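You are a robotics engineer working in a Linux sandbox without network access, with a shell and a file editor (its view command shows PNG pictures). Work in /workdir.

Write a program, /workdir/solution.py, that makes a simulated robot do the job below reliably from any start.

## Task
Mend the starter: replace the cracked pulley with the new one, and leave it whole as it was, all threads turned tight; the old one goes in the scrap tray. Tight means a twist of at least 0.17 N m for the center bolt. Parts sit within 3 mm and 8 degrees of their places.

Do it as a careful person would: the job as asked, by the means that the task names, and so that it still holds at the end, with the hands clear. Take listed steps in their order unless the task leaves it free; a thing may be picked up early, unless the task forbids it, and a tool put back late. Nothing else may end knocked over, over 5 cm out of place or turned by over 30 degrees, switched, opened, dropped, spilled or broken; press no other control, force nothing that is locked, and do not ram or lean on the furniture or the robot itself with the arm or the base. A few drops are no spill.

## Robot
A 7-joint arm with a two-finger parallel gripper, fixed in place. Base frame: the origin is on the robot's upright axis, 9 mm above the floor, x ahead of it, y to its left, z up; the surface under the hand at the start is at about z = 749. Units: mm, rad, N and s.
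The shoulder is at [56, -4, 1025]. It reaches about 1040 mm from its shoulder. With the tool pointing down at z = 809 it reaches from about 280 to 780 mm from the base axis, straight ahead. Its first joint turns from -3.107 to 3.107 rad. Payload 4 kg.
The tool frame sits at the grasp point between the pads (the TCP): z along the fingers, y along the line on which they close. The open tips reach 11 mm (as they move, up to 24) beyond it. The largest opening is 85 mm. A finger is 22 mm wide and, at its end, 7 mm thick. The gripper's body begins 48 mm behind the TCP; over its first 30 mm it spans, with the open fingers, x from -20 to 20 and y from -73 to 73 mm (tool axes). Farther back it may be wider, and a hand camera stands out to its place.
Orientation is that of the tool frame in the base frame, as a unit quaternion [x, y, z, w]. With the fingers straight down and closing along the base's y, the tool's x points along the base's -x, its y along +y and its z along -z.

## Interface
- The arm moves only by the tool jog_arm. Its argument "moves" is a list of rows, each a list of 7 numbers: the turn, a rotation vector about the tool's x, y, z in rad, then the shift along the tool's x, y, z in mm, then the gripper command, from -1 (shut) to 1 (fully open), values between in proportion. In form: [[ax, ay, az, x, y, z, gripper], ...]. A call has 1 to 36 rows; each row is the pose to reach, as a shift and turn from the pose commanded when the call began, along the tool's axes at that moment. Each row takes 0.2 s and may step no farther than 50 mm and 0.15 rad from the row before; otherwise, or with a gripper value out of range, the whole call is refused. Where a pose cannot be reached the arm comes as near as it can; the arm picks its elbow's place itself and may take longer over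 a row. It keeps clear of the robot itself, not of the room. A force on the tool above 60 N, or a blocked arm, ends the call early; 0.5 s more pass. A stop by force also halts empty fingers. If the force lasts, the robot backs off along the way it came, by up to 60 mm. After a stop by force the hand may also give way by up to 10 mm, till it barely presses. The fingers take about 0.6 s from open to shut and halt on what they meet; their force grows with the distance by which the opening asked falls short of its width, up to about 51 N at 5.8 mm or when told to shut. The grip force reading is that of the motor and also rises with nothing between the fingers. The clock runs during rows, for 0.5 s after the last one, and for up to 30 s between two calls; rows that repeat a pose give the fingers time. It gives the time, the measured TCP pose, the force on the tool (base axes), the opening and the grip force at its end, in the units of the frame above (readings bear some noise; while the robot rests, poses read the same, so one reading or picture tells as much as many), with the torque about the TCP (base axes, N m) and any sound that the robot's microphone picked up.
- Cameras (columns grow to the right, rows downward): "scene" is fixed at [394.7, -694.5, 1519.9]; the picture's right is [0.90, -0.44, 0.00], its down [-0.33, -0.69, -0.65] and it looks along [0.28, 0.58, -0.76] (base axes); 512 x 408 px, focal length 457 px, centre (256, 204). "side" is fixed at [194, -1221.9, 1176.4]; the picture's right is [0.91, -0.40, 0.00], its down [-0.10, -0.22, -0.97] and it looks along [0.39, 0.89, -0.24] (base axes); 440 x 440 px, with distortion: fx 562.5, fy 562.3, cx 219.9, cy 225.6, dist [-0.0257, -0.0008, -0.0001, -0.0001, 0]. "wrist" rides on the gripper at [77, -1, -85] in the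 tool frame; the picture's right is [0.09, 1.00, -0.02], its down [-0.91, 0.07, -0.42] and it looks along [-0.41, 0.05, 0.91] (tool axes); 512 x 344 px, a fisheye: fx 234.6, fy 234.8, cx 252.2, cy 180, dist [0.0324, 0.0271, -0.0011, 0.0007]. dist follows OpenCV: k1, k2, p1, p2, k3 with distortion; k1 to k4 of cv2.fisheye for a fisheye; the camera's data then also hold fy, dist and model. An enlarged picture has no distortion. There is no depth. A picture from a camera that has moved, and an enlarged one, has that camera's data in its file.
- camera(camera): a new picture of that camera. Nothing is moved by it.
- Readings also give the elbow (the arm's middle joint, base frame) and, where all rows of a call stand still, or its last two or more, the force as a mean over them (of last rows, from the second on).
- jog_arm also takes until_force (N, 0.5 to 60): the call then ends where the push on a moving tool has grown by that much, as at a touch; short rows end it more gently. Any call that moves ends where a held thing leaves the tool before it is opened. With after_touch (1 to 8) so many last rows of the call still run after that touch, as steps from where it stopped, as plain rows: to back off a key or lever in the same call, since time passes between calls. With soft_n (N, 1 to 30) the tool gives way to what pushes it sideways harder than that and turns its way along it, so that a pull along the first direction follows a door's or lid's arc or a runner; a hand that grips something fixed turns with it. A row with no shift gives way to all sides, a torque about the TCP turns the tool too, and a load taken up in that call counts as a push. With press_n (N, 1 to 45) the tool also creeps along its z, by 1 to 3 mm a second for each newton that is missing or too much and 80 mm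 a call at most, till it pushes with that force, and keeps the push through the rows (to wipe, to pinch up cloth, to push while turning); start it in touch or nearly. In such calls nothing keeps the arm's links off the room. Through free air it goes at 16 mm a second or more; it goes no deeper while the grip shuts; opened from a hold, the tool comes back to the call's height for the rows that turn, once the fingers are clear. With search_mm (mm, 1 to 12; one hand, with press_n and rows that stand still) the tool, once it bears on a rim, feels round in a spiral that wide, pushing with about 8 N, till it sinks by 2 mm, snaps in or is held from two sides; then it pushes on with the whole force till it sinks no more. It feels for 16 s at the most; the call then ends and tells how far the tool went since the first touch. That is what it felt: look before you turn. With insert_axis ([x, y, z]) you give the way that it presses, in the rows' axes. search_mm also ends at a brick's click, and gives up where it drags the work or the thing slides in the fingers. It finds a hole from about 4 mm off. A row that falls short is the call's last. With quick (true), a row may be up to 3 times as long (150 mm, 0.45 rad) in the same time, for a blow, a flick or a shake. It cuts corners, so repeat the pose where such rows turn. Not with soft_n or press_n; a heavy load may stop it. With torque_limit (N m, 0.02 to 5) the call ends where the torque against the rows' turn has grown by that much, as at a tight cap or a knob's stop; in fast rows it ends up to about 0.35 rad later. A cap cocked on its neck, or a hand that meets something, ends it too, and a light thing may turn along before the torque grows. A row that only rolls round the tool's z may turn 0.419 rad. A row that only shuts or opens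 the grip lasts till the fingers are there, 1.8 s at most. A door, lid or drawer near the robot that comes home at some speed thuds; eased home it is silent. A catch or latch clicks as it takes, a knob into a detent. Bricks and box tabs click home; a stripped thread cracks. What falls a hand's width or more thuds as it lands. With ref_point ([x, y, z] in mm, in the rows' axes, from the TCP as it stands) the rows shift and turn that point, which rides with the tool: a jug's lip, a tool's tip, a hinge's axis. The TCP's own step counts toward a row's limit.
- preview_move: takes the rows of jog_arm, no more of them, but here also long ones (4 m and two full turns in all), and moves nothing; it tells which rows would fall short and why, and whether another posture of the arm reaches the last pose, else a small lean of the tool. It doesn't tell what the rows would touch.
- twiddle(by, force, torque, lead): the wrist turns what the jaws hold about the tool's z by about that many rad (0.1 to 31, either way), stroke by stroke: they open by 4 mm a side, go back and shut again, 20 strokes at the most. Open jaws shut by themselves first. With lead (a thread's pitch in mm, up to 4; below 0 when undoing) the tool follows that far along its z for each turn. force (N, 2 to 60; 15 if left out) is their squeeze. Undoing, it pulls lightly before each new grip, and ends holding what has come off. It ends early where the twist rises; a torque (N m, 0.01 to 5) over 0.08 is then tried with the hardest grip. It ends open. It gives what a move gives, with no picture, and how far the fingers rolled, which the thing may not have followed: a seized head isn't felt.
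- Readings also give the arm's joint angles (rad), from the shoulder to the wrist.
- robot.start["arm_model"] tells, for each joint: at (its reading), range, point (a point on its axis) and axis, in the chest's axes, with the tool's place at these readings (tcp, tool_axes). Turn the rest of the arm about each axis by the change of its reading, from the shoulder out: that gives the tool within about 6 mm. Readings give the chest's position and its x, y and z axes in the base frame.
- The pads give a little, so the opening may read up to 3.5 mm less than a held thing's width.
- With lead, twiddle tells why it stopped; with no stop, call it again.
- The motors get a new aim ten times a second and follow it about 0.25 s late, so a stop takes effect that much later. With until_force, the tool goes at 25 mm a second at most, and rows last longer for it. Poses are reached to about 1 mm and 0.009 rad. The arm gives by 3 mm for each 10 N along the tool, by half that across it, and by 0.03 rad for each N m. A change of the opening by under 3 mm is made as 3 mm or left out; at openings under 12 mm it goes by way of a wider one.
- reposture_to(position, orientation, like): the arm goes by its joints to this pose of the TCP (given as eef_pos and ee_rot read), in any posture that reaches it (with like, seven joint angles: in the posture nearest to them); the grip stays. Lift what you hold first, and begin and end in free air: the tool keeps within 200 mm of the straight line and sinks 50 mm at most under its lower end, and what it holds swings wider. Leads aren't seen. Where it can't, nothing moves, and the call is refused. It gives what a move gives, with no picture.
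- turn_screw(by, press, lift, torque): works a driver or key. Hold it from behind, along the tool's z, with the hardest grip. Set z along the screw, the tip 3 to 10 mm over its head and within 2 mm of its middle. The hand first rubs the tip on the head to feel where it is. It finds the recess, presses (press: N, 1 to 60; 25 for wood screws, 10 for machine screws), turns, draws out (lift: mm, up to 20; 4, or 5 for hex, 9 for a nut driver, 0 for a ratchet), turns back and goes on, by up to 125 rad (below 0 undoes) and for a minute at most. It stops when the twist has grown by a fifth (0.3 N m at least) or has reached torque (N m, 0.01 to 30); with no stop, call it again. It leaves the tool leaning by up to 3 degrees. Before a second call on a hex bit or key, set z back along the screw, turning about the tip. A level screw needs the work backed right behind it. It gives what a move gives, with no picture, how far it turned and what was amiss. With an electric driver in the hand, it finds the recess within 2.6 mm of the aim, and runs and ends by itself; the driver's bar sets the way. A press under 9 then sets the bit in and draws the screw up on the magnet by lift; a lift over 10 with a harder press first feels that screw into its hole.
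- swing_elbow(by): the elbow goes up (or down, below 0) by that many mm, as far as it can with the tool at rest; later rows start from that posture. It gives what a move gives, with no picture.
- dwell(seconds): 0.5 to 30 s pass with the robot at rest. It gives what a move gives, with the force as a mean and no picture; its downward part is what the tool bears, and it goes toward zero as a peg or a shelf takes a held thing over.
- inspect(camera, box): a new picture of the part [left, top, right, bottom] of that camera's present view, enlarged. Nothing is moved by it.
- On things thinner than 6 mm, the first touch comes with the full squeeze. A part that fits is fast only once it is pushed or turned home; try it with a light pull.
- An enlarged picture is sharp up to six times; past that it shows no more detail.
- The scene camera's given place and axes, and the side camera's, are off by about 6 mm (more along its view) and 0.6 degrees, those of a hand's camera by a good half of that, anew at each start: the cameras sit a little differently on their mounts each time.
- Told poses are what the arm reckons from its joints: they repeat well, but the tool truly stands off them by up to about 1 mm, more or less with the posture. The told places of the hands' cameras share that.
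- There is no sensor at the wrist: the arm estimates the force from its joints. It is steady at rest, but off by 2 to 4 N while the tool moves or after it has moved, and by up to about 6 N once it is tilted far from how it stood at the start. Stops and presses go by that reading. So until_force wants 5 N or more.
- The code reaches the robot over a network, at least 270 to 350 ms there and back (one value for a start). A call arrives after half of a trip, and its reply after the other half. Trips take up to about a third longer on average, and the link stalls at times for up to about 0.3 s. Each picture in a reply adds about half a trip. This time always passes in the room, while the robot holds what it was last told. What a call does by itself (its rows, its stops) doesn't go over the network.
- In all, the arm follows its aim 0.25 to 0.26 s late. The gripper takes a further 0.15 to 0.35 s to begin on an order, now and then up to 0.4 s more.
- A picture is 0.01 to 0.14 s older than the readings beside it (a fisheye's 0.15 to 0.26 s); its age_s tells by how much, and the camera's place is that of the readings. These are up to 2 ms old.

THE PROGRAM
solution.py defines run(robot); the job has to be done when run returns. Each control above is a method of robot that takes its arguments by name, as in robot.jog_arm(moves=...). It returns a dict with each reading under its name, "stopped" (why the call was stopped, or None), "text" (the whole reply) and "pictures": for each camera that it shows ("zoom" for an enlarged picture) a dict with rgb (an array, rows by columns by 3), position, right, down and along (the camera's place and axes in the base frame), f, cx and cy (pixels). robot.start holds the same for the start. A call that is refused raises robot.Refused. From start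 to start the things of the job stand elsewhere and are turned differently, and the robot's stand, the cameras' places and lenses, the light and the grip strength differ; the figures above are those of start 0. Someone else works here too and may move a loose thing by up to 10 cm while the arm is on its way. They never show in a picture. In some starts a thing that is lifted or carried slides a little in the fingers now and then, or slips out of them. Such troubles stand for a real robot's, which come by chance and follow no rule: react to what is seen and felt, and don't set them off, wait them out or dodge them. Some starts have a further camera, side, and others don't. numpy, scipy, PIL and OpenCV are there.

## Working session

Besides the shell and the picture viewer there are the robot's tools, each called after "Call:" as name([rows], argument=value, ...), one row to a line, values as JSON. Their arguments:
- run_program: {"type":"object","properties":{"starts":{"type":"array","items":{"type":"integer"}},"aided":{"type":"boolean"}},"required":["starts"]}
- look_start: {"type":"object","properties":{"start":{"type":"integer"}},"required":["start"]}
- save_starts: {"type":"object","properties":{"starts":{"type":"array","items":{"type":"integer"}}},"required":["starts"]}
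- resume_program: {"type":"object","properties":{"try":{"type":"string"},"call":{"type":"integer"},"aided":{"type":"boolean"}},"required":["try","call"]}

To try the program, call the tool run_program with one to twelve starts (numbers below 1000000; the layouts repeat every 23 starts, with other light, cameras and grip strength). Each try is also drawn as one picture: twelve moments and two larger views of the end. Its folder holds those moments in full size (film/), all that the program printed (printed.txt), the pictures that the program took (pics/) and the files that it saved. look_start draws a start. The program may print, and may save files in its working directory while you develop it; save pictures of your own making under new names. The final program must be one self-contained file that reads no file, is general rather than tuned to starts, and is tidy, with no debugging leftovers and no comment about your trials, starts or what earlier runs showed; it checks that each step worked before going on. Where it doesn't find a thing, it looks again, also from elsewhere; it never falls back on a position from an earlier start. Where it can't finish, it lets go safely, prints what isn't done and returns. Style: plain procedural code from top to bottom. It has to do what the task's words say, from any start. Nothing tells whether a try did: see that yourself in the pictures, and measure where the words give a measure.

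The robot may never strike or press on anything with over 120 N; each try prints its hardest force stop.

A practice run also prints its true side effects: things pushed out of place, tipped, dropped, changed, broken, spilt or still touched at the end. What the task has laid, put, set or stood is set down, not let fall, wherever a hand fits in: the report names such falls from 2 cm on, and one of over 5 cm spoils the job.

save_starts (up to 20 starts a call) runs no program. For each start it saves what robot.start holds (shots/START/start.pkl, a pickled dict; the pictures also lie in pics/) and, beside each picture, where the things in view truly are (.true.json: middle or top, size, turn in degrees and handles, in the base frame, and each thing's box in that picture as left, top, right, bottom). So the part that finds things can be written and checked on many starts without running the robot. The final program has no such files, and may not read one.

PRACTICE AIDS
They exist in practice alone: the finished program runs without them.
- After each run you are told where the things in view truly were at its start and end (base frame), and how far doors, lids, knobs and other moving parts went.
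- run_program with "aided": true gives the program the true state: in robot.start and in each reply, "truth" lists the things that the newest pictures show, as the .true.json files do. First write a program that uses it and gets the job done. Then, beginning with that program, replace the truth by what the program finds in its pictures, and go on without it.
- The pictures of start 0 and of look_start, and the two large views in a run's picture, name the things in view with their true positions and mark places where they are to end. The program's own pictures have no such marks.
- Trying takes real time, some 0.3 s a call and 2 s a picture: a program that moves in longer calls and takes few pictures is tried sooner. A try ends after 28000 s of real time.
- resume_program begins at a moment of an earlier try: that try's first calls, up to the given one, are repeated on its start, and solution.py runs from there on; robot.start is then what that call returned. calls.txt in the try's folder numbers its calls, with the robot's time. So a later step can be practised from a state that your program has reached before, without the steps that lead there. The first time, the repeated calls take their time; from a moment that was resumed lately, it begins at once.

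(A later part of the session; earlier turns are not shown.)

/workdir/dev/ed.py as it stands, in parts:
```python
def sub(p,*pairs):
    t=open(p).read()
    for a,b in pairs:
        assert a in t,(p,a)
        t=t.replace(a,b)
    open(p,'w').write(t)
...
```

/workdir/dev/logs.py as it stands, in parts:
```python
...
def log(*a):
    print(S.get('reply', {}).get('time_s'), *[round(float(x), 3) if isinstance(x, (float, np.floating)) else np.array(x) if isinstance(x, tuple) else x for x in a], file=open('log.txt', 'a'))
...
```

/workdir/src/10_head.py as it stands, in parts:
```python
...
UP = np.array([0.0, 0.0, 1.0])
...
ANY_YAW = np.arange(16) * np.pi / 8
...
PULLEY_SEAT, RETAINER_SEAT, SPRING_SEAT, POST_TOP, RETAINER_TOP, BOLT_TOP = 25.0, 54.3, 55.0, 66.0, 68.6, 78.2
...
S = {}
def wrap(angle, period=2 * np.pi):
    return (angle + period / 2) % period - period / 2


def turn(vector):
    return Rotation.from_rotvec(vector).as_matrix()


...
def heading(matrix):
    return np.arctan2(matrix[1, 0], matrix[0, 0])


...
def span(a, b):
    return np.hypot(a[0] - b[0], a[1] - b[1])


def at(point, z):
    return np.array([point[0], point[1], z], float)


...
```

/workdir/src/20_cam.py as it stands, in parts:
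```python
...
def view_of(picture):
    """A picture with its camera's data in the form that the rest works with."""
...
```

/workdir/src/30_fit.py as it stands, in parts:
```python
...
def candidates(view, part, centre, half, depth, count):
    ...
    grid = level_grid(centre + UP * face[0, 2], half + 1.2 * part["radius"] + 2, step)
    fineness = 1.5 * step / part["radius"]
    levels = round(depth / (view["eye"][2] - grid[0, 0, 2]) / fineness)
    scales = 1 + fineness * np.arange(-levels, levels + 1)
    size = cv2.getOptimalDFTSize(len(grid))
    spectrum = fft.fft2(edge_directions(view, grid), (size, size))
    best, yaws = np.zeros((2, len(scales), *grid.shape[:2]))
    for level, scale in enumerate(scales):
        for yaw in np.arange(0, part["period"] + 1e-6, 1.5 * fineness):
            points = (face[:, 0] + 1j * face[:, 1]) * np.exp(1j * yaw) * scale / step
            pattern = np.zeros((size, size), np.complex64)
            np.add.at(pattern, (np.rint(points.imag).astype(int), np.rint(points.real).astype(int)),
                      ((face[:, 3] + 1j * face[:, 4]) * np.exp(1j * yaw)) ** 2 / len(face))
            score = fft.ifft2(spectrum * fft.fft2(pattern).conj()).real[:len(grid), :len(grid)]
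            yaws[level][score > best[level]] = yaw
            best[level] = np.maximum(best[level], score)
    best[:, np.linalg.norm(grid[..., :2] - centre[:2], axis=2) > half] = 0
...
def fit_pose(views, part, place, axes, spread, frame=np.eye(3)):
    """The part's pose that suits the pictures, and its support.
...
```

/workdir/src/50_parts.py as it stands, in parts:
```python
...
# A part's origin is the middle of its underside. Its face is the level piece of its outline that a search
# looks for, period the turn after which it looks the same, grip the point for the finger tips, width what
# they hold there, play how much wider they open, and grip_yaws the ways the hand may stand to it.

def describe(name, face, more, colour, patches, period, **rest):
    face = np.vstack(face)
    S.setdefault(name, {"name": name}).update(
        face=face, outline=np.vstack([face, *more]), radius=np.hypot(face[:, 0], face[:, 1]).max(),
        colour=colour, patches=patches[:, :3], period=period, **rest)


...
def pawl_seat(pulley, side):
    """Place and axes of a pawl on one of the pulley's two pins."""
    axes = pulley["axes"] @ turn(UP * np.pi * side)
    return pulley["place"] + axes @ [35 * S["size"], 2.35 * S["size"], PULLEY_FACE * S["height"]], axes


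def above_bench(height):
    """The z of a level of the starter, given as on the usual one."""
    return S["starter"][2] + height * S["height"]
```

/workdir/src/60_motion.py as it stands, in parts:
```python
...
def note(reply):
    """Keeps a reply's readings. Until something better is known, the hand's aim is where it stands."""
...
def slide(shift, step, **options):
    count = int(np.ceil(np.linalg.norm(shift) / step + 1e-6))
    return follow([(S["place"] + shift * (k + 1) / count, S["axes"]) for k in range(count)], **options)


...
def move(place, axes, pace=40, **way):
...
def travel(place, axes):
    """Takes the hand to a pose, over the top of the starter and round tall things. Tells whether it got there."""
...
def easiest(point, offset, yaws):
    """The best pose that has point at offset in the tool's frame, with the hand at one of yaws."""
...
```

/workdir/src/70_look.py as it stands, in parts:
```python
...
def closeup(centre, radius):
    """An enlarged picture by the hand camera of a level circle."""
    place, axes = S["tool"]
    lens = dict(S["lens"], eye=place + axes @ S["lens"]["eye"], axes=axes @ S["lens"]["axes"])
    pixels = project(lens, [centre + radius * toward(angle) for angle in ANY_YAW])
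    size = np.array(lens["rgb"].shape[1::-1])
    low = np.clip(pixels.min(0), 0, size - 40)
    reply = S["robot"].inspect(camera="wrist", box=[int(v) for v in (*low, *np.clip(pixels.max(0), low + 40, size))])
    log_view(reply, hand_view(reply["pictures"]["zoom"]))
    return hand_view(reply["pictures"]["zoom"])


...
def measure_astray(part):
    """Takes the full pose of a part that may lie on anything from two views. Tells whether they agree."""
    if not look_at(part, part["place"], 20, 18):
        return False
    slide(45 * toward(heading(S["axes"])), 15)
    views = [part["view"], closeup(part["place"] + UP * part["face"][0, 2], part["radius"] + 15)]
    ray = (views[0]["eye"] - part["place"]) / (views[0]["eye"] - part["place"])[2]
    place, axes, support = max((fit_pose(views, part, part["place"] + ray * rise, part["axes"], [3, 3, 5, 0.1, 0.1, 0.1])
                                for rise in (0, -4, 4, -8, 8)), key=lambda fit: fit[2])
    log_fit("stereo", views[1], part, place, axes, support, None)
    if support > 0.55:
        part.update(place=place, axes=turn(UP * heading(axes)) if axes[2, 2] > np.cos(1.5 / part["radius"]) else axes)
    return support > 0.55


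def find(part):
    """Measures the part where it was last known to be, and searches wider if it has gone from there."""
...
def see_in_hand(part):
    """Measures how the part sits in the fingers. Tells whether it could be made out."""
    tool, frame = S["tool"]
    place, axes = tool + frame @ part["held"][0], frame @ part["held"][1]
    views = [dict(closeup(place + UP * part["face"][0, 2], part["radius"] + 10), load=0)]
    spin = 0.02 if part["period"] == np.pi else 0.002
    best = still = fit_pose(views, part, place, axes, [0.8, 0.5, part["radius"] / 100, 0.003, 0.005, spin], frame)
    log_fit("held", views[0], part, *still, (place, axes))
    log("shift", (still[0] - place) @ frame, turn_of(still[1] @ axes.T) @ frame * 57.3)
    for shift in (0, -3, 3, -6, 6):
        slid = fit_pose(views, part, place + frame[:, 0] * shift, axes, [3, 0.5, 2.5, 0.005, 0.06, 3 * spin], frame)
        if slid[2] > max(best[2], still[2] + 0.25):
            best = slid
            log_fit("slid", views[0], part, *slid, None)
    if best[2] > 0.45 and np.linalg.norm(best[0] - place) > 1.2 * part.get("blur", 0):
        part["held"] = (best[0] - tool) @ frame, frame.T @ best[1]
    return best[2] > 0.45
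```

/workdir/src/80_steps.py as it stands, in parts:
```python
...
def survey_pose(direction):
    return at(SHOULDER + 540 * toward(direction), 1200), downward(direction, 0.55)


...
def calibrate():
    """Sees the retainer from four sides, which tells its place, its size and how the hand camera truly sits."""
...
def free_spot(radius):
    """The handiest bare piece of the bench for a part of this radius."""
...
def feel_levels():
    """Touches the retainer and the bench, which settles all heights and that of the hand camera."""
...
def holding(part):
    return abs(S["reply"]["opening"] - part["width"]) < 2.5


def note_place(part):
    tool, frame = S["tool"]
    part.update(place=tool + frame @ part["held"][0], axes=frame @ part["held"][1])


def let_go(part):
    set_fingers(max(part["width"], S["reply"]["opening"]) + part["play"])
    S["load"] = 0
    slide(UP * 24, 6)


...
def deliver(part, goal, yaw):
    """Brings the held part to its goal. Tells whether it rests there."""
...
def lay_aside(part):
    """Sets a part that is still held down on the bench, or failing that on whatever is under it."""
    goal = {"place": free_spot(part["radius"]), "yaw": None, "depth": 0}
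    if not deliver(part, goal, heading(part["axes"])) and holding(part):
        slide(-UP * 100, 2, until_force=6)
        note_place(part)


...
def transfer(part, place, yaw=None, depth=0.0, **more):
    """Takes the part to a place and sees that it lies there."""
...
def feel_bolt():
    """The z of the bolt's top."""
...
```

```bash
cd /workdir; cat src/80_steps.py src/90_run.py dev/logs.py
```

```text
# ---------------------------------------------------------------- getting to know the bench

def survey_pose(direction):
    return at(SHOULDER + 540 * toward(direction), 1200), downward(direction, 0.55)


def survey_from(direction):
    move(*survey_pose(direction))
    S["survey"].append(add_colours(hand_view(S["robot"].camera(camera="wrist")["pictures"]["wrist"])))


def spot_loose_thing(part, rings):
    """Finds a thing on the bench by its colours in the survey, and makes sure of it by its outline."""
    grid = level_grid(S["starter"], 700, 5)
    scores = [ndimage.gaussian_filter(ring_score([dict(view, bare=bare_bench(view))], rings, grid, [S["size"]]), 1.5)
              for view in S["survey"]]
    for score, place in best_places(np.sum(scores, axis=0), grid, 4):
        log("spot", part["name"], score, place)
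        for aside in (0, 0.3, -0.3) if score > 0.02 else ():
            survey_from(bearing(place) + aside)
            if see(part, place, 30, 60):
                eye = S["survey"][-1]["eye"]
                growth = (eye[2] - place[2]) / (eye[2] - part["place"][2])
                part["place"], S["size"] = eye + (part["place"] - eye) * growth, S["size"] * growth
                describe_parts()
                return True
    return False


def survey():
    """Looks over the bench from high up for the starter, the new pulley, the tray and what is in the way."""
    S["survey"] = [add_colours(view_of(S["reply"]["pictures"]["scene"]))]
    direction = bearing(spot_starter(S["survey"])[1])
    move(at(S["place"], max(S["place"][2], 1190)), S["axes"])
    place, axes = survey_pose(direction + 0.55)
    note(S["robot"].reposture_to(position=place.tolist(), orientation=Rotation.from_matrix(axes).as_quat().tolist(),
                                 like=[direction + 0.55, 0.2, 0, 1.3, 0, 1.1, 0]))
    for asides in ((0.55, 0, -0.55), (-1.0, -0.25, 0.25, 1.0)):
        for aside in asides:
            survey_from(direction + aside)
        score, S["starter"], S["size"] = spot_starter(S["survey"])
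        log("starter", score, S["starter"], S["size"])
        describe_parts()
        if (score > 0.08
                and spot_loose_thing(S["tray"], [("red", 25, 4), ("red", 64, 12), ("bare", 125, 0)])
                and spot_loose_thing(S["new pulley"], [("white", 22, 15), ("white", 46, 15), ("bare", 88, 0)])):
            map_bench()
            return
    raise RuntimeError("the starter, the new pulley and the tray were not all found")


def calibrate():
    """Sees the retainer from four sides, which tells its place, its size and how the hand camera truly sits."""
    retainer, direction = S["retainer"], bearing(S["starter"])
    centre = at(S["starter"], above_bench(RETAINER_SEAT))
    move(*survey_pose(direction))
    move(at(SHOULDER + min(span(centre, SHOULDER), 590) * toward(direction), 1130), downward(direction, 0.1))
    spread = np.array([20, 20, 20, 0.1, 3, 3, 3, 0.005, 0.005, 0.005])
    for aside in (0, 0.3, -0.3):
        sightings = []
        for roll, offset in ((0, [30, 0, 150]), (1.7, [0, 30, 75]), (0, [45, 0, 75]), (-1.7, [0, -30, 75])):
            travel(*easiest(centre, offset, direction + aside + roll * np.array([0.85, 1, 1.15])))
            if see(retainer, centre, *((15, 12) if sightings else (25, 35))):
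                centre = retainer["place"]
                sightings.append((retainer["place"], S["tool"][0] + S["tool"][1] @ S["lens"]["eye"], S["tool"][1]))

        def misfit(scaled):
            shift, growth, camera_shift, camera_turn = np.split(scaled * spread, [3, 4, 7])
            return np.concatenate([(eye + axes @ camera_shift + turn(axes @ camera_turn) @ (place - eye) * (1 + growth)
                                    - centre - shift) / 0.15 for place, eye, axes in sightings] + [scaled])

        result = least_squares(misfit, np.zeros(10))
        log("calibration", len(sightings), result.cost, result.x * spread * [1, 1, 1, 100, 1, 1, 1, 1e3, 1e3, 1e3])
        if len(sightings) == 4 and result.cost < 60:
            values = result.x * spread
            retainer["place"], S["camera error"] = centre + values[:3], values[4:]
            S["starter"], S["size"] = retainer["place"] - UP * RETAINER_SEAT, S["size"] * (1 + values[3])
            return
    raise RuntimeError("the starter could not be measured")


def free_spot(radius):
    """The handiest bare piece of the bench for a part of this radius."""
    grid, room = S["grid"], S["to anything"]
    for place, taken in S["spots taken"] + [(S[name]["place"], S[name]["radius"]) for name in PARTS
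                                            if "place" in S[name]]:
        room = np.minimum(room, np.linalg.norm(grid[..., :2] - place[:2], axis=2) - taken)
    reach = np.linalg.norm(grid[..., :2] - SHOULDER[:2], axis=2)
    passage = np.min([room_at(grid + share * (S["starter"] - grid)) for share in (0, 0.2, 0.4, 0.6)], axis=0)
    cost = (np.linalg.norm(grid - S["starter"], axis=2) + 5 * np.maximum(radius + 50 - room, 0)
            + 4 * np.maximum(160 - passage.reshape(reach.shape), 0) + 3 * np.maximum(abs(reach - 520) - 110, 0))
    cost[(room < radius + 15) | (S["to tall"] < 85) | (abs(reach - 490) > 190)] = np.inf
    if np.isinf(cost.min()):
        raise RuntimeError("there is no room on the bench to lay a part down")
    return grid[np.unravel_index(np.argmin(cost), cost.shape)].copy()


def feel_levels():
    """Touches the retainer and the bench, which settles all heights and that of the hand camera."""
    retainer, direction = S["retainer"], bearing(S["starter"])
    brim = feel_height(retainer["place"] - (18 * S["size"] + 16) * toward(direction), 20, [direction])
    bench = feel_height(at(free_spot(20), brim - 56), 20, direction + ANY_YAW)
    S["height"], S["starter"] = (brim - bench) / (RETAINER_SEAT + 1.8), at(S["starter"], bench)
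    log("levels", brim, bench, S["height"], S["size"])
    if not 0.75 < S["height"] < 1.25:
        raise RuntimeError("the heights that were felt make no sense")
    S["camera error"][2] += retainer["place"][2] - above_bench(RETAINER_SEAT)
    retainer["place"][2] = above_bench(RETAINER_SEAT)
    S["new pulley"]["place"][2] = S["tray"]["place"][2] = bench
    S["survey"] = [corrected(view, S["camera error"]) if "hand" in view else view for view in S["survey"]]
    describe_parts()
    map_bench()


# ---------------------------------------------------------------- moving a part
# A goal has a place, a yaw (None where any will do) and the depth to which the part slides on there.

def carrying_height(part, point):
    """The z for a carried part's underside: low over the bench, and just clear of the starter."""
    closed = part is not S["retainer"] and span(S["retainer"]["place"], S["starter"]) < 10
    levels = [BOLT_TOP if closed else POST_TOP, RETAINER_SEAT, 33]
    return above_bench(np.interp(span(point, S["starter"]) - part["radius"], [25, 60, 85], levels)) + 9


def goal_yaws(part, goal, grip_yaw):
    """The yaws of the hand that give the part the goal's yaw."""
    if goal["yaw"] is None:
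        return bearing(goal["place"]) + ANY_YAW
    return goal["yaw"] + grip_yaw + np.arange(0, 2 * np.pi - 0.1, part["period"])


def grip_pose(part, place, axes, grip_yaw, lean):
    """The tool's pose that holds the part when that has this pose."""
    tool_axes = axes @ downward(grip_yaw, lean)
    tips = place + axes @ (part["grip"] + UP * 7 * abs(lean))
    return tips - tool_axes[:, 2] * tip_length(part["width"]), tool_axes


def choose_grip(part, goal, failed_yaws):
    """The hand's yaw to the part and its lean with which to take it, and the part's yaw at the goal."""
    def cost(place, axes, grip_yaw, lean):
        return awkwardness(*grip_pose(part, at(place, carrying_height(part, place)), axes, grip_yaw, lean))

    options = []
    for lean in LEANS:
        if options and min(options)[0] < 30 * abs(lean):
            break
        for grip_yaw in part["grip_yaws"]:
            first = heading(part["axes"]) + grip_yaw
            taking = (cost(part["place"], part["axes"], grip_yaw, lean) + 30 * abs(lean)
                      + sum(np.cos(first - failed) ** 4 for failed in failed_yaws))
            for last in goal_yaws(part, goal, grip_yaw):
                roll = wrap(last - bearing(goal["place"])) - wrap(first - bearing(part["place"]))
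                leaving = cost(goal["place"], turn(UP * (last - grip_yaw)), grip_yaw, lean)
                options.append((taking + leaving + 0.3 * abs(roll), grip_yaw, lean, last - grip_yaw))
    log("grip", min(options))
    return min(options)[1:]


def holding(part):
    return abs(S["reply"]["opening"] - part["width"]) < 2.5


def note_place(part):
    tool, frame = S["tool"]
    part.update(place=tool + frame @ part["held"][0], axes=frame @ part["held"][1])


def let_go(part):
    set_fingers(max(part["width"], S["reply"]["opening"]) + part["play"])
    S["load"] = 0
    slide(UP * 24, 6)


def take(part, grip_yaw, lean):
    """Grips the part where it was just seen. Tells whether the fingers hold something of its width."""
    place, axes = grip_pose(part, part["place"], part["axes"], grip_yaw, lean)
    S["opening"] = part["width"] + part["play"]
    if not (travel(place + part["axes"][:, 2] * 32, axes) and slide(place - S["place"], 4, until_force=8)):
        log("BLOCKED", S["tool"][0] - place)
        slide(UP * 24, 6)
        return False
    offset = (part["place"] - S["tool"][0]) @ axes
    part["held"] = offset * [1, 0, 1], axes.T @ part["axes"]
    set_fingers(0)
    log("took", part["name"], S["reply"]["opening"], part["width"], S["tool"][0] - place)
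    if not holding(part):
        let_go(part)
        return False
    S["load"], part["astray"] = part["radius"], True
    return True


def tool_pose_for(part, place, yaw):
    """The tool's pose that has the held part level at this place and yaw."""
    axes = turn(UP * yaw) @ part["held"][1].T
    return place - axes @ part["held"][0], axes


def carry(part, place, yaw):
    """Lifts the held part straight off its seat and takes it over place. Tells whether it came along."""
    note_place(part)
    below = S["place"][2] - part["place"][2]
    rise = carrying_height(part, part["place"]) - part["place"][2] + part["radius"] * np.hypot(*part["axes"][:2, 2])
    came = slide(UP * max(rise, 2), 4, until_force=20) and holding(part)
    if came:
        over, axes = tool_pose_for(part, at(place, carrying_height(part, place)), yaw)
        came = move(over, axes, 22, floor=lambda point: carrying_height(part, point) + below, **detour(over, axes))
    note_place(part)
    return came and holding(part)


def lower(part, goal, yaw):
    """Lowers the held part onto its goal, feeling for the way in. Tells whether it went all the way down."""
    place, axes = tool_pose_for(part, goal["place"], yaw)
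    move(at(place, min(S["place"][2], place[2] + (goal["depth"] or 30) + 7)), axes, pace=10)
    slide(at(place, place[2] - 8) - S["place"], 1.5, until_force=6)
    log("lowered", S["tool"][0] - place, S["reply"]["ft_force"])
    for search in (0, 2, 3.5) if goal["depth"] else (0,):
        if S["tool"][0][2] < place[2] + 1.2 or not holding(part):
            break
        press_down(10, 10, search_mm=search) if search else press_down(7, 8)
        log("pressed", search, S["tool"][0] - place, S["reply"]["ft_force"])
    note_place(part)
    down = holding(part) and S["tool"][0][2] < place[2] + (2 if goal["depth"] else 4)
    if down:
        part.update(place=at(part["place"], goal["place"][2]), astray=False)
    return down


def deliver(part, goal, yaw):
    """Brings the held part to its goal. Tells whether it rests there."""
    for _ in range(4):
        if not carry(part, goal["place"], yaw):
            return False
        tray = goal.get("tray")
        if tray and not (see(tray, tray["place"], 10) and span(tray["place"], goal["place"]) < 5):
            find(tray)
            goal["place"] = at(tray["place"], goal["place"][2])
            continue
        see_in_hand(part)
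        if lower(part, goal, yaw):
            return True
        if not (tray or goal["depth"]):
            S["spots taken"].append((goal["place"], part["radius"]))
            goal["place"] = free_spot(part["radius"])
    return False


def lay_aside(part):
    """Sets a part that is still held down on the bench, or failing that on whatever is under it."""
    goal = {"place": free_spot(part["radius"]), "yaw": None, "depth": 0}
    if not deliver(part, goal, heading(part["axes"])) and holding(part):
        slide(-UP * 100, 2, until_force=6)
        note_place(part)


def is_at(part, goal):
    log("at?", part["name"], part["place"] - goal["place"], None if goal["yaw"] is None else wrap(heading(part["axes"]) - goal["yaw"], part["period"]))
    turned = 0 if goal["yaw"] is None else wrap(heading(part["axes"]) - goal["yaw"], part["period"])
    return (span(part["place"], goal["place"]) < (2.6 if goal["depth"] else 15) and abs(turned) < 0.1
            and abs(part["place"][2] - goal["place"][2]) < 3 and part["axes"][2, 2] > np.cos(0.1))


def transfer(part, place, yaw=None, depth=0.0, **more):
    """Takes the part to a place and sees that it lies there."""
    goal, failed_yaws = {"place": place, "yaw": yaw, "depth": depth, **more}, []
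    for _ in range(8):
        find(part)
        if is_at(part, goal):
            return
        grip_yaw, lean, last_yaw = choose_grip(part, goal, failed_yaws)
        if not take(part, grip_yaw, lean):
            failed_yaws.append(heading(S["axes"]))
            part["astray"] = True
            continue
        if not deliver(part, goal, last_yaw) and holding(part):
            log("ASIDE")
            lay_aside(part)
        let_go(part)
    raise RuntimeError(f"the {part['name']} could not be put in its place")


# ---------------------------------------------------------------- the center bolt

def feel_bolt():
    """The z of the bolt's top."""
    top = feel_height(at(S["starter"], above_bench(BOLT_TOP) + 4), 12, bearing(S["starter"]) + ANY_YAW)
    log("bolt top", top - S["starter"][2])
    if top < above_bench(RETAINER_TOP) + 4:
        raise RuntimeError("the center bolt is not in its hole")
    return top


def turn_bolt(top, by, **limit):
    """Turns the bolt by its head and leaves it. Gives the reason why the turning ended early, if it did."""
    set_fingers(16 * S["size"] + 13)
    tips = at(S["starter"], top - 6 * S["size"])
    slide(tips - S["axes"][:, 2] * tip_length(16) - S["place"], 4, until_force=8)
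    note(S["robot"].twiddle(by=by, force=35, lead=float(np.sign(by)) * THREAD_PITCH, **limit))
    reason = S["reply"]["stopped"] or ""
    if "still held" in reason:
        S["opening"] = 0.0
        slide(-UP * 14, 1, until_force=5)
    set_fingers(16 * S["size"] + 13)
    slide(UP * 24, 6)
    return reason


def loosen_bolt():
    """Undoes the bolt and leaves it standing in the retainer's hole. Gives the z that its top had before."""
    top = first_top = feel_bolt()
    for _ in range(10):
        if "come off" in turn_bolt(top, -31):
            return first_top
        top = feel_bolt()
    raise RuntimeError("the center bolt did not come loose")


def tighten_bolt(first_top):
    """Runs the bolt down until the wrist feels it tight and its top is felt to be as low as it was."""
    top = feel_bolt()
    for _ in range(12):
        tight = "torque asked" in turn_bolt(top, 31, torque=TIGHT_TWIST)
        top = feel_bolt()
        if tight and top < first_top + 1:
            return
        if tight:
            turn_bolt(top, -4)
            top = feel_bolt()
    raise RuntimeError("the center bolt did not come tight")


# ---------------------------------------------------------------- the job

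def park(part):
    transfer(part, free_spot(max(part["radius"], 25)))


def mend():
    survey()
    calibrate()
    feel_levels()
    retainer, spring, old, new = S["retainer"], S["spring"], S["old pulley"], S["new pulley"]
    housing, h = S["empty housing"], S["height"]
    bolt_top = loosen_bolt()
    park(retainer)
    spring["place"] = at(S["starter"], above_bench(SPRING_SEAT))
    park(spring)
    old.update(place=at(S["starter"], above_bench(PULLEY_SEAT)), grip_yaws=[0, np.pi])
    find(old)
    yaw = heading(old["axes"])
    park(old)
    housing["place"] = at(S["starter"], above_bench(PULLEY_SEAT))
    find(housing)
    log("axis", housing["place"] - S["starter"])
    S["starter"][:2] = (S["starter"] + housing["place"])[:2] / 2
    transfer(new, at(S["starter"], above_bench(PULLEY_SEAT)), yaw, depth=(POST_TOP - PULLEY_SEAT) * h)
    swap = abs(wrap(roll_of(old["place"], old["axes"]) - roll_of(new["place"], new["axes"]))) > np.pi / 2
    for side, pawl in enumerate((S["first pawl"], S["second pawl"])):
        pawl["place"], pawl["axes"] = pawl_seat(old, side)
        place, axes = pawl_seat(new, side + swap)
        transfer(pawl, place, heading(axes), depth=10 * h)
    transfer(spring, at(S["starter"], above_bench(SPRING_SEAT)), depth=(POST_TOP - SPRING_SEAT) * h)
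    transfer(retainer, at(S["starter"], above_bench(RETAINER_SEAT)), depth=(POST_TOP - RETAINER_SEAT) * h + 3)
    tighten_bolt(bolt_top)
    find(S["tray"])
    old["grip_yaws"] = ANY_YAW
    transfer(old, at(S["tray"]["place"], above_bench(4)), tray=S["tray"])


def run(robot):
    S.clear()
    S.update({"robot": robot, "opening": 85.0, "load": 0, "height": 1.0, "camera error": np.zeros(6),
              "spots taken": []})
    note(robot.start)
    lens = view_of(robot.start["pictures"]["wrist"])
    S["lens"] = dict(lens, eye=(lens["eye"] - S["place"]) @ S["axes"], axes=S["axes"].T @ lens["axes"])
    try:
        mend()
        print("done")
    except (RuntimeError, robot.Refused) as trouble:
        print("Not finished:", trouble)


import pickle
np.set_printoptions(precision=2, suppress=True, linewidth=200)
DEV = {"n": 0, "truth": [], "looks": []}
def log(*a):
    print(S.get('reply', {}).get('time_s'), *[round(float(x), 3) if isinstance(x, (float, np.floating)) else np.array(x) if isinstance(x, tuple) else x for x in a], file=open('log.txt', 'a'))
def log_reply(reply):
    ex = [l[:150] for l in reply['text'].split('\n') if not l.startswith(('chest', 'elbow', 'joint', 'time_s', 'eef_pos', 'ee_rot', 'ft_force', 'torque', 'opening', 'grip_force', 'mean force')) and 'as much as was asked' not in l]
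    if ex and reply['time_s']: log('  note', ex, reply['eef_pos'], reply['opening'])
def log_map(heights, tall):
    im = cv2.applyColorMap(np.clip(heights * 0.85, 0, 255).astype(np.uint8), cv2.COLORMAP_TURBO)
    im[tall & ~ndimage.binary_erosion(tall)] = 255
    cv2.imwrite('map.png', im)
def log_view(reply, view):
    DEV["n"] += 1; DEV["truth"] = reply.get("truth", [])
NAMES = {"retainer": "pawl retainer", "spring": "friction spring", "first pawl": "starter pawl", "second pawl": "starter pawl", "old pulley": "cracked pulley", "new pulley": "new pulley", "tray": "scrap tray"}
def log_fit(kind, view, part, place, axes, support, args):
    ts = [t for t in DEV["truth"] if t["name"] == NAMES.get(part["name"]) and "centre" in t]
    extra = []
    if ts:
        t = min(ts, key=lambda t: span(t["centre"], place))
        extra = ['err', place - at(t["centre"], t["foot_top_z"][0]), round(float(np.degrees(wrap(heading(axes) - np.radians(t["yaw"]), part["period"]))), 1) if part["period"] else '', 'tilt', t["tilt"]]
    log('#%d' % (DEV["n"] - 1), kind, part["name"], place, round(float(np.degrees(heading(axes))), 1), round(float(np.degrees(np.arccos(min(1, axes[2, 2])))), 1), 'sup', round(float(support), 2), *extra)
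    with open('looks.pkl', 'ab') as f:
        pickle.dump(dict(n=DEV["n"] - 1, kind=kind, name=part["name"], place=place, axes=axes, support=support, args=args, size=S["size"], height=S["height"], truth=DEV["truth"], starter=S["starter"],
                         view={k: view[k] for k in ("eye", "axes", "f", "c", "dist", "model", "hand", "load")}), f)
```

```bash
cd /workdir; python3 dev/sum.py 015; grep -h -B2 -A1 'slid' runs/015_start{2,3,35}/log.txt | cut -c1-220; cat dev/sum.py; cat dev/ed.py
```

```text
2 done :: cal4/2 h1.039 s1.069 b81.7 b85.0 b87.6 off |ret <384.1'stopped in row 10: the held thing left the tool; the commanded pose is now the measured one'] [625.7, -262.2,> SEARCH retainer #7ret=0.21 |ret |spr |old |new |fir L10 p0:0 |sec |spr |ret #34ret=0.46 #34slid b90.0 b86.5 b83.8 TIGHT b81.9 |old #39old=0.33 #39slid
3 done :: cal4/5 h0.987 s1.024 b77.7 b80.6 b83.4 off |ret |spr |old |new <502.6'stopped in row 9: the held thing left the tool; the commanded pose is now the measured one'] [459.4, -494.5, > SEARCH new pulley |new #21new=0.19 #21slid |fir L9 p0:9 p2:-0 |sec |spr |ret b84.7 b81.7 b79.2 TIGHT b77.9 |old
5 done :: cal4/5 h0.975 s1.037 b77.0 b79.7 b82.3 off |ret <352.9'stopped in row 5: the held thing left the tool; the commanded pose is now the measured one'] [648.9, 111.7, 8> SEARCH retainer |ret |spr |old |new L23 p0:10 p2:-0 |fir L9 p0:9 p2:-0 |sec |spr |ret <699.7'stopped in row 7: the held thing left the tool; the commanded pose is now the measured one'] [506.2, 406.3, 7> SEARCH retainer |ret b83.3 b80.1 b77.2 TIGHT b76.9 |old
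7 done :: cal4/9 h1.078 s1.002 b85.0 b87.8 b90.6 b93.3 off |ret |spr |old |new(W0.0) SEARCH new pulley #18new=0.26 |new |fir |sec |spr |ret b94.4 b91.3 b88.8 b85.2 TIGHT b85.1 |old
10 done :: cal4/6 h0.968 s0.994 b76.0 b78.5 b80.8 b83.4 off |ret |spr |old #17new=0.0 #18new=0.0 SEARCH new pulley #19new=0.0 |new |fir |sec L9 p0:9 p2:-0 |spr |ret b84.0 b80.7 b77.7 TIGHT b76.0 |old
11 done :: cal4/3 h1.031 s1.088 b81.1 b83.9 b86.8 off |ret L4 p0:4 |spr |old |new |fir |sec L12 p0:12 p2:2 p3.5:1 |spr L10 p0:0 |ret b87.4 b84.5 b81.1 TIGHT b81.2 |old
17 done :: cal4/5 h1.009 s1.034 b79.4 b81.9 b84.5 off |ret |spr |old |new L41 p0:16 p2:-1 |fir |sec |spr |ret b86.6 b83.5 b80.4 TIGHT b79.4 |old
20 done :: cal4/1 h0.961 s1.088 b75.5 b77.9 b80.6 off |ret |spr |old |new |fir |sec L9 p0:4 p2:-0 |spr |ret b82.6 b80.0 b77.5 TIGHT b75.7 |old
22 done :: cal4/2 h0.876 s0.906 b69.3 b71.6 b73.9 off |ret |spr |old |new |fir L-1 |sec L9 p0:8 p2:1 |spr |ret b75.6 b73.1 b71.1 TIGHT b69.4 |old
34 done :: cal4/3 h1.032 s1.084 b81.3 b83.9 b86.6 off |ret |spr |old |new |fir |sec |spr |ret b87.7 b84.5 b81.9 TIGHT b81.3 |old
35 done :: cal4/6 h0.941 s0.968 b73.8 b77.0 b79.4 off |ret #7ret=0.53 #7slid |spr |old |new |fir |sec L8 p0:-0 |spr |ret b79.9 b76.8 b74.1 TIGHT b73.8 |old
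45 done :: cal4/3 h0.87 s0.904 b69.1 b71.4 b73.9 off |ret |spr |old |new |fir |sec |spr |ret b75.5 b72.8 b70.0 TIGHT b68.9 |old
745.6 #34 held retainer [ 699.55 -193.04  835.18] 28.3 0.3 sup 0.46 err [1.55 0.96 6.18]  tilt 1
745.6 shift [0.9  0.22 0.19] [-0.   -0.04 -0.  ]
745.6 #34 slid retainer [ 699.34 -193.44  830.75] 28.3 0.5 sup 0.88 err [1.34 0.56 1.75]  tilt 1
745.6 #34 slid retainer [ 699.41 -193.36  830.48] 28.3 1.2 sup 0.94 err [1.41 0.64 1.48]  tilt 1
751.6 lowered [ 0.41 -0.27  0.24] [0.4, -0.3, 0.7]
--
1059.5 #39 held old pulley [721.08  99.81 801.49] 144.4 0.0 sup 0.33 err [1.08 0.81 6.49] 1.4 tilt 0
1059.5 shift [ 0.41  0.32 -0.56] [-0.03  0.01 -0.94]
1059.5 #39 slid old pulley [720.24  99.64 795.19] 143.7 0.2 sup 0.94 err [0.24 0.64 0.19] 0.7 tilt 0
1069.1 lowered [ 0.68  0.23 -0.06] [1.8, -0.2, 0.8]
--
533.1 #21 held new pulley [ 603.5  -354.94  867.59] 81.8 0.2 sup 0.19 err [-0.5  -0.94  5.59] 0.8 tilt 0
533.1 shift [-0.08  0.1  -0.18] [ 0.   -0.03 -0.54]
533.1 #21 slid new pulley [ 603.26 -354.69  860.86] 81.8 0.3 sup 0.97 err [-0.74 -0.69 -1.14] 0.8 tilt 0
533.1 #21 slid new pulley [ 603.26 -354.69  860.86] 81.8 0.3 sup 0.97 err [-0.74 -0.69 -1.14] 0.8 tilt 0
543.2 lowered [ 0.15 -0.18  0.17] [0.2, -0.1, 0.4]
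--
359.3 #7 held retainer [ 491.23 -158.77  772.06] 47.2 0.2 sup 0.53 err [ 0.23 -1.77  5.06]  tilt 0
359.3 shift [1.33 0.43 0.27] [-0.   -0.09 -0.  ]
359.3 #7 slid retainer [ 491.   -157.58  767.67] 47.3 0.4 sup 1.0 err [-0.   -0.58  0.67]  tilt 0
368.2 lowered [-0.26 -0.09  0.47] [-1.4, -1.8, -0.6]
import sys,glob,re,collections
for d in sorted(glob.glob(f'/workdir/runs/{sys.argv[1]}_*'),key=lambda d:int(d.split('start')[1])):
    L=open(d+'/log.txt').read().split('\n'); out=[]; part=''
    for l in L:
        w=l.split()
        if len(w)<2: continue
        nums=[float(x) for x in re.findall(r'-?\d+\.\d*',l)]
        if w[1]=='calibration': out.append(f'cal{w[2]}/{float(w[3]):.0f}')
        elif w[1]=='levels': out.append(f'h{w[4]} s{w[5]}')
        elif w[1]=='took': out.append('|'+w[2][:3]+('' if abs(nums[1]-nums[2])<1.2 else f'(W{nums[1]})'))
        elif w[1]=='lowered' and abs(nums[3])>1.2: out.append(f'L{nums[3]:.0f}')
        elif w[1]=='pressed': out.append(f'p{w[2]}:{nums[3]:.0f}')
        elif w[1]=='bolt': out.append(f'b{nums[1]:.1f}')
        elif w[1]=='note':
            if 'rolled' in l:
                if 'stopped' in l: out.append('off' if 'come off' in l else 'TIGHT' if 'torque asked' in l else l[l.index('stopped'):][:90])
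                if 'sound' in l: out.append(l[l.index('sound'):][:50])
            elif 'first touch' not in l or 'sound' in l: out.append('<'+w[0]+l[l.index('[')+1:][:110]+'>')
        elif w[1][0]=='#':
            sup=float(w[w.index('sup')+1])
            if w[2]=='slid' and (not out or not out[-1].startswith(w[1]+'slid')): out.append(w[1]+'slid')
            elif sup<.6: out.append(f'{w[1]}{w[3][:3]}={sup}')
        elif w[1].isupper(): out.append(' '.join(w[1:])[:80])
    print(d.split('start')[1],open(d+'/printed.txt').read().strip()[-90:],'::',' '.join(out))
def sub(p,*pairs):
    t=open(p).read()
    for a,b in pairs:
        assert a in t,(p,a)
        t=t.replace(a,b)
    open(p,'w').write(t)
def between(p,a,b,new):
    t=open(p).read(); i=t.index(a); j=t.index(b,i) if b else len(t)
    open(p,'w').write(t[:i]+new+t[j:])
```

View /workdir/start0/pics/000_scene.png

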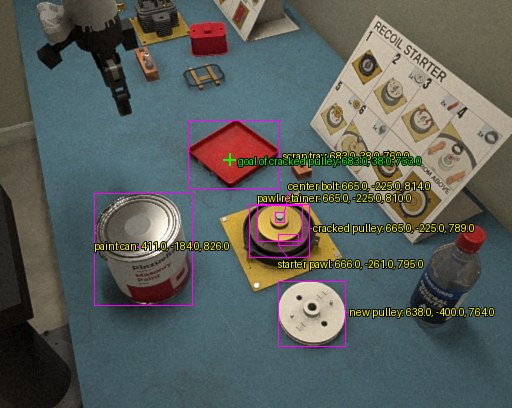

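```bash
cd /workdir; ls runs | head -30; ls runs | wc -l; ls runs/001_*/ runs/001_*/pics | head -50; df -h /workdir | tail -1; nproc
```

```text
003_start0
004_start0
005_start0
006_start0
007_start0
008_start1
008_start13
008_start9
009_start25
009_start26
009_start28
009_start29
009_start30
009_start31
009_start33
009_start34
009_start35
009_start40
009_start43
009_start45
010_start0
010_start14
010_start15
010_start16
010_start18
010_start19
010_start21
010_start4
011_start0
011_start45
57
/dev/vda        252G  2.2G   80G   3% /
2ls: cannot access 'runs/001_*/': No such file or directory
ls: cannot access 'runs/001_*/pics': No such file or directory
```

```bash
cd /workdir; ls runs/003_start0 runs/003_start0/pics runs/004_start0/pics | head -80; ls runs/015_start3 runs/015_start3/pics | head -120; ls pics | head; cat dev/mont.py
```

```text
runs/003_start0:
calls.txt
film
film.png
pics
printed.txt
solution.py

runs/003_start0/pics:
000_scene.json
000_scene.png
000_side.json
000_side.png
000_wrist.json
000_wrist.png
001_zoom.json
001_zoom.png
002_zoom.json
002_zoom.png
003_zoom.json
003_zoom.png
004_zoom.json
004_zoom.png
005_zoom.json
005_zoom.png
006_zoom.json
006_zoom.png
010_wrist.json
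010_wrist.png
011_zoom.json
011_zoom.png
012_zoom.json
012_zoom.png
017_wrist.json
017_wrist.png
018_zoom.json
018_zoom.png
021_wrist.json
021_wrist.png
023_zoom.json
023_zoom.png
024_zoom.json
024_zoom.png

runs/004_start0/pics:
000_scene.json
000_scene.png
000_side.json
000_side.png
000_wrist.json
000_wrist.png
001_zoom.json
001_zoom.png
002_zoom.json
002_zoom.png
003_zoom.json
003_zoom.png
004_zoom.json
004_zoom.png
005_zoom.json
005_zoom.png
013_zoom.json
013_zoom.png
014_zoom.json
014_zoom.png
017_zoom.json
017_zoom.png
018_wrist.json
018_wrist.png
021_zoom.json
021_zoom.png
022_wrist.json
022_wrist.png
025_zoom.json
025_zoom.png
026_wrist.json
026_wrist.png
runs/015_start3:
calls.txt
film
film.png
log.txt
looks.pkl
map.png
pics
printed.txt
solution.py

runs/015_start3/pics:
000_scene.json
000_scene.png
000_side.json
000_side.png
000_wrist.json
000_wrist.png
005_wrist.json
005_wrist.png
008_wrist.json
008_wrist.png
010_wrist.json
010_wrist.png
014_wrist.json
014_wrist.png
015_zoom.json
015_zoom.png
019_wrist.json
019_wrist.png
020_zoom.json
020_zoom.png
025_zoom.json
025_zoom.png
028_zoom.json
028_zoom.png
032_zoom.json
032_zoom.png
036_zoom.json
036_zoom.png
094_zoom.json
094_zoom.png
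104_zoom.json
104_zoom.png
114_zoom.json
114_zoom.png
118_zoom.json
118_zoom.png
126_zoom.json
126_zoom.png
135_zoom.json
135_zoom.png
138_zoom.json
138_zoom.png
139_zoom.json
139_zoom.png
149_zoom.json
149_zoom.png
158_zoom.json
158_zoom.png
163_zoom.json
163_zoom.png
167_zoom.json
167_zoom.png
178_zoom.json
178_zoom.png
180_zoom.json
180_zoom.png
182_zoom.json
182_zoom.png
190_zoom.json
190_zoom.png
200_zoom.json
200_zoom.png
203_zoom.json
203_zoom.png
212_zoom.json
212_zoom.png
223_zoom.json
223_zoom.png
226_zoom.json
226_zoom.png
235_zoom.json
235_zoom.png
243_zoom.json
243_zoom.png
246_zoom.json
246_zoom.png
254_zoom.json
254_zoom.png
262_zoom.json
262_zoom.png
265_zoom.json
265_zoom.png
273_zoom.json
273_zoom.png
282_zoom.json
282_zoom.png
326_zoom.json
326_zoom.png
330_zoom.json
330_zoom.png
341_zoom.json
341_zoom.png
342_zoom.json
342_zoom.png
351_zoom.json
351_zoom.png
import cv2,sys,numpy as np
def mont(files,out,cols=4,scale=1.0,labels=None):
    ims=[]
    for i,f in enumerate(files):
        im=cv2.imread(f) if isinstance(f,str) else f
        im=cv2.resize(im,None,fx=scale,fy=scale,interpolation=cv2.INTER_AREA if scale<1 else cv2.INTER_CUBIC)
        cv2.putText(im,str(labels[i]) if labels else str(i),(5,18),0,0.6,(0,255,255),2)
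        ims.append(im)
    h=max(i.shape[0] for i in ims);w=max(i.shape[1] for i in ims)
    rows=(len(ims)+cols-1)//cols
    M=np.zeros((rows*h,cols*w,3),np.uint8)
    for i,im in enumerate(ims):
        M[i//cols*h:i//cols*h+im.shape[0],i%cols*w:i%cols*w+im.shape[1]]=im
    cv2.imwrite(out,M)
if __name__=='__main__':
    mont(sys.argv[4:],sys.argv[1],int(sys.argv[2]),float(sys.argv[3]))
```

```bash
cd /workdir; python3 dev/mont.py dev/a.png 3 0.7 runs/003_start0/pics/00[1-6]_zoom.png; python3 -c "
import cv2;print(cv2.imread('dev/a.png').shape)"
```

```text
(616, 1074, 3)
```

View /workdir/dev/a.png

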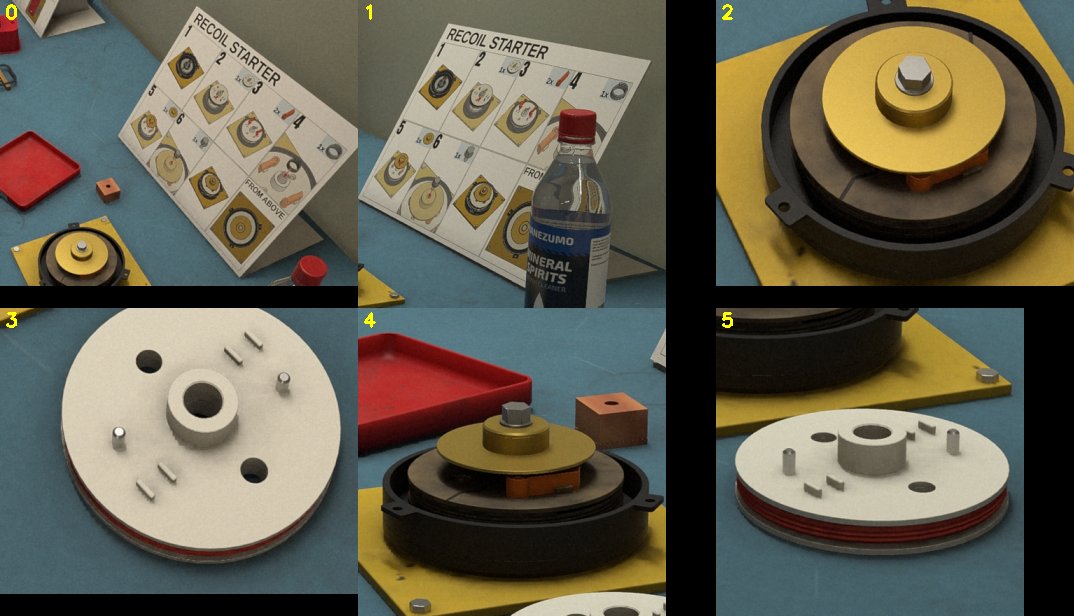

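```bash
cd /workdir; cp -r src dev/src_015; cat > /tmp/e1.py <<'EOF'
import sys; sys.path.insert(0,'/workdir/dev')
from ed import *
sub('src/30_fit.py',
 ('''        for yaw in np.arange(0, part["period"] + 1e-6, 1.5 * fineness):''',
  '''        for yaw in heading(part["axes"]) + np.arange(0, part["period"] + 1e-6, 1.5 * fineness) - part["period"] / 2:'''))
sub('src/50_parts.py',
 ('''    S.setdefault(name, {"name": name}).update(''','''    S.setdefault(name, {"name": name, "axes": np.eye(3)}).update('''),
 ('''# looks for, period the turn after which it looks the same, grip the point for the finger tips, width what
# they hold there, play how much wider they open, and grip_yaws the ways the hand may stand to it.''',
  '''# looks for, period the turn after which it looks the same (0 if it is round), grip the point for the finger
# tips, width what they hold there, play how much wider they open, and grip_yaws the ways the hand may stand to it.'''))
sub('src/70_look.py',
 ('''    """Measures how the part sits in the fingers. Tells whether it could be made out."""''','''    """Measures how the part sits in the fingers, in which it may have slid."""'''),
 ('''        part["held"] = (best[0] - tool) @ frame, frame.T @ best[1]
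    return best[2] > 0.45
''','''        part["held"] = (best[0] - tool) @ frame, frame.T @ best[1]
'''),
 ('''    reply = S["robot"].inspect(camera="wrist", box=[int(v) for v in (*low, *np.clip(pixels.max(0), low + 40, size))])
''','''    high = np.clip(pixels.max(0), low + 40, size)
    reply = S["robot"].inspect(camera="wrist", box=[int(value) for value in (*low, *high)])
'''),
 ('''    place, axes, support = max((fit_pose(views, part, part["place"] + ray * rise, part["axes"], [3, 3, 5, 0.1, 0.1, 0.1])
                                for rise in (0, -4, 4, -8, 8)), key=lambda fit: fit[2])
''','''    fits = [fit_pose(views, part, part["place"] + ray * rise, part["axes"], [3, 3, 5, 0.1, 0.1, 0.1])
            for rise in (0, -4, 4, -8, 8)]
    place, axes, support = max(fits, key=lambda fit: fit[2])
'''),
 ('''        part.update(place=place, axes=turn(UP * heading(axes)) if axes[2, 2] > np.cos(1.5 / part["radius"]) else axes)
''','''        level = axes[2, 2] > np.cos(1.5 / part["radius"])
        part.update(place=place, axes=turn(UP * heading(axes)) if level else axes)
'''))
sub('src/80_steps.py',
 ('''def survey():
    """Looks over''','''def raise_elbow(direction):
    """Brings the arm up high and into its plain posture, from which it reaches the whole bench."""
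    move(at(S["place"], max(S["place"][2], 1190)), S["axes"])
    for first_joint in (direction + 0.55, direction, direction - 0.55):
        place, axes = survey_pose(first_joint)
        try:
            return note(S["robot"].reposture_to(position=place.tolist(), like=[first_joint, 0.2, 0, 1.3, 0, 1.1, 0],
                                                orientation=Rotation.from_matrix(axes).as_quat().tolist()))
        except S["robot"].Refused:
            continue


def survey():
    """Looks over'''),
 ('''    move(at(S["place"], max(S["place"][2], 1190)), S["axes"])
    place, axes = survey_pose(direction + 0.55)
    note(S["robot"].reposture_to(position=place.tolist(), orientation=Rotation.from_matrix(axes).as_quat().tolist(),
                                 like=[direction + 0.55, 0.2, 0, 1.3, 0, 1.1, 0]))
''','''    raise_elbow(direction)
'''),
 ('''np.arange(0, 2 * np.pi - 0.1, part["period"])''','''np.arange(0, 2 * np.pi - 0.1, part["period"] or 2 * np.pi)'''),
 ('''(2 if goal["depth"] else 4)''','''(2 if goal["depth"] else 7)'''),
 ('''    log("at?", part["name"], part["place"] - goal["place"], None if goal["yaw"] is None else wrap(heading(part["axes"]) - goal["yaw"], part["period"]))
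    turned = 0 if goal["yaw"] is None else wrap(heading(part["axes"]) - goal["yaw"], part["period"])
''','''    turned = 0 if goal["yaw"] is None else wrap(heading(part["axes"]) - goal["yaw"], part["period"] or 2 * np.pi)
    log("at?", part["name"], part["place"] - goal["place"], turned)
'''),
 ('''    S["load"], part["astray"] = part["radius"], True
''','''    S["load"], S["last taken"], part["astray"] = part["radius"], part, True
'''))
open('src/90_run.py','w').write('''

# ---------------------------------------------------------------- the job

def on_post(height):
    return at(S["starter"], above_bench(height))


def park(part, seat):
    """Takes a part off the starter and lays it on the bench, noting how it was turned."""
    part["place"] = on_post(seat)
    find(part)
    part["first yaw"] = heading(part["axes"])
    transfer(part, free_spot(max(part["radius"], 25)))


def mount(part, seat, yaw):
    transfer(part, on_post(seat), yaw, depth=(POST_TOP - seat) * S["height"] + 2)


def measure_bench():
    survey()
    calibrate()
    feel_levels()


def take_apart():
    park(S["retainer"], RETAINER_SEAT)
    park(S["spring"], SPRING_SEAT)
    S["old pulley"]["grip_yaws"] = [0, np.pi]  # between the pawls, which ride along
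    park(S["old pulley"], PULLEY_SEAT)


def fit_new_pulley():
    housing = S["empty housing"]
    housing["place"] = on_post(PULLEY_SEAT)
    find(housing)
    log("axis", housing["place"] - S["starter"])
    S["starter"][:2] = (S["starter"] + housing["place"])[:2] / 2
    mount(S["new pulley"], PULLEY_SEAT, S["old pulley"]["first yaw"])


def move_pawls():
    old, new = S["old pulley"], S["new pulley"]
    half_turns = round((heading(new["axes"]) - old["first yaw"]) / np.pi)
    for side, pawl in enumerate((S["first pawl"], S["second pawl"])):
        pawl["place"], pawl["axes"] = pawl_seat(old, side)
        place, axes = pawl_seat(new, side + half_turns)
        transfer(pawl, place, heading(axes), depth=10 * S["height"])


def close_starter():
    mount(S["spring"], SPRING_SEAT, S["spring"]["first yaw"])
    mount(S["retainer"], RETAINER_SEAT, S["retainer"]["first yaw"])


def scrap_old_pulley():
    old, tray = S["old pulley"], S["tray"]
    old["grip_yaws"] = ANY_YAW
    for _ in range(4):
        find(tray)
        if span(old["place"], tray["place"]) < 18:
            return
        transfer(old, at(tray["place"], above_bench(4)), tray=tray)
    raise RuntimeError("the old pulley does not lie in the tray")


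def withdraw():
    """Sets down whatever is still held and lifts the hand clear of the work."""
    if S["load"]:
        lay_aside(S["last taken"])
        let_go(S["last taken"])
    if "grid" in S:
        travel(*easiest(at(S["place"], max(S["place"][2], above_bench(220))), np.zeros(3), [heading(S["axes"])]))


def run(robot):
    S.clear()
    S.update({"robot": robot, "opening": 85.0, "load": 0, "height": 1.0, "camera error": np.zeros(6),
              "spots taken": []})
    note(robot.start)
    lens = view_of(robot.start["pictures"]["wrist"])
    S["lens"] = dict(lens, eye=(lens["eye"] - S["place"]) @ S["axes"], axes=S["axes"].T @ lens["axes"])
    steps = [(measure_bench, "finding the parts"),
             (loosen_bolt, "undoing the center bolt"),
             (take_apart, "taking off the retainer, the spring and the cracked pulley"),
             (fit_new_pulley, "fitting the new pulley"),
             (move_pawls, "moving the pawls over"),
             (close_starter, "putting the spring and the retainer back"),
             (tighten_bolt, "tightening the center bolt"),
             (scrap_old_pulley, "laying the cracked pulley in the scrap tray")]
    try:
        while steps:
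            steps[0][0]()
            steps.pop(0)
        print("The starter is mended and the cracked pulley lies in the scrap tray.")
    except Exception as trouble:
        log("TROUBLE", __import__("traceback").format_exc())
        print(f"Stopped, because {trouble}. Not done:", "; ".join(name for _, name in steps))
    withdraw()
''')
sub('src/80_steps.py',
 ('''    """Undoes the bolt and leaves it standing in the retainer's hole. Gives the z that its top had before."""
    top = first_top = feel_bolt()''','''    """Undoes the bolt and leaves it standing in the retainer's hole."""
    top = S["tight bolt top"] = feel_bolt()'''),
 ('''            return first_top
''','''            return
'''),
 ('def tighten_bolt(first_top):','def tighten_bolt():'),
 ('top < first_top + 1','top < S["tight bolt top"] + 1'),
 ('''    goal = {"place": free_spot(part["radius"]), "yaw": None, "depth": 0}
    if not deliver(part, goal, heading(part["axes"])) and holding(part):
        slide(-UP * 100, 2, until_force=6)
        note_place(part)
''','''    try:
        rests = deliver(part, {"place": free_spot(part["radius"]), "yaw": None, "depth": 0}, heading(part["axes"]))
    except RuntimeError:
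        rests = False
    if not rests and holding(part):
        slide(at(S["place"], above_bench(15)) - S["place"], 3, until_force=6)
        note_place(part)
'''))
EOF
python3 /tmp/e1.py && dev/build.sh; grep -n "" runs/015_start11/log.txt | sed -n 20,40p | cut -c1-200
```

```text
1173 solution.py
20:329.5 grip [ 0.61  0.    0.   -0.41]
21:345.8 took retainer 38.4 38.716 [-0.12  0.3   0.44]
22:352.7 #7 held retainer [ 471.11 -177.8   832.71] -23.4 0.2 sup 1.0 err [-0.89  0.2  -0.29]  tilt 0
23:352.7 shift [-0.08 -0.71  0.05] [ 0.06  0.15 -0.  ]
24:361.5 lowered [ 0.65 -0.56  4.13] [-1.4, 0.6, 0.2]
25:364.0 pressed 0 [ 1.15 -0.66  3.83] [0.3, 0.0, 4.4]
26:372.4 #8 see retainer [ 472.53 -178.9   790.84] -0.0 0.0 sup 1.0 err [-0.47  0.1  -0.16]  tilt 0
27:372.4 at? retainer [ 1.05 -0.71  0.57] None
28:379.3 #9 see spring [661.69 -88.42 846.98] 0.0 0.0 sup 0.8 err [-0.31 -0.42 -1.02]  tilt 0
29:379.3 at? spring [  45.21 -165.23   56.7 ] None
30:379.3 grip [0.75 0.79 0.   0.53]
31:387.6 took spring 23.6 23.382 [ 0.21 -0.08  0.03]
32:394.5 #10 held spring [616.42  76.99 833.05] 30.3 0.1 sup 0.85 err [-0.58 -0.01 -0.95]  tilt 0
33:394.5 shift [ 0.32 -0.37  0.02] [-0.01  0.08  0.  ]
34:404.0 lowered [0.58 0.33 0.1 ] [-0.8, -0.5, 1.5]
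35:412.1 #11 see spring [617.21  74.74 790.28] 0.0 0.0 sup 0.69 err [ 0.21 -3.26 -0.72]  tilt 0
36:412.1 at? spring [ 0.74 -2.08 -0.  ] None
37:418.4 #12 see old pulley [661.26 -87.84 815.85] 100.7 0.0 sup 0.81 err [-0.74  0.16 -1.15] -0.3 tilt 0
38:418.4 #13 see old pulley [661.28 -87.89 815.88] 100.6 0.0 sup 0.82 err [-0.72  0.11 -1.12] -0.4 tilt 0
39:418.4 at? old pulley [  84.8  -444.71   25.6 ] None
40:418.4 grip [1.94 3.14 0.   2.57]
```

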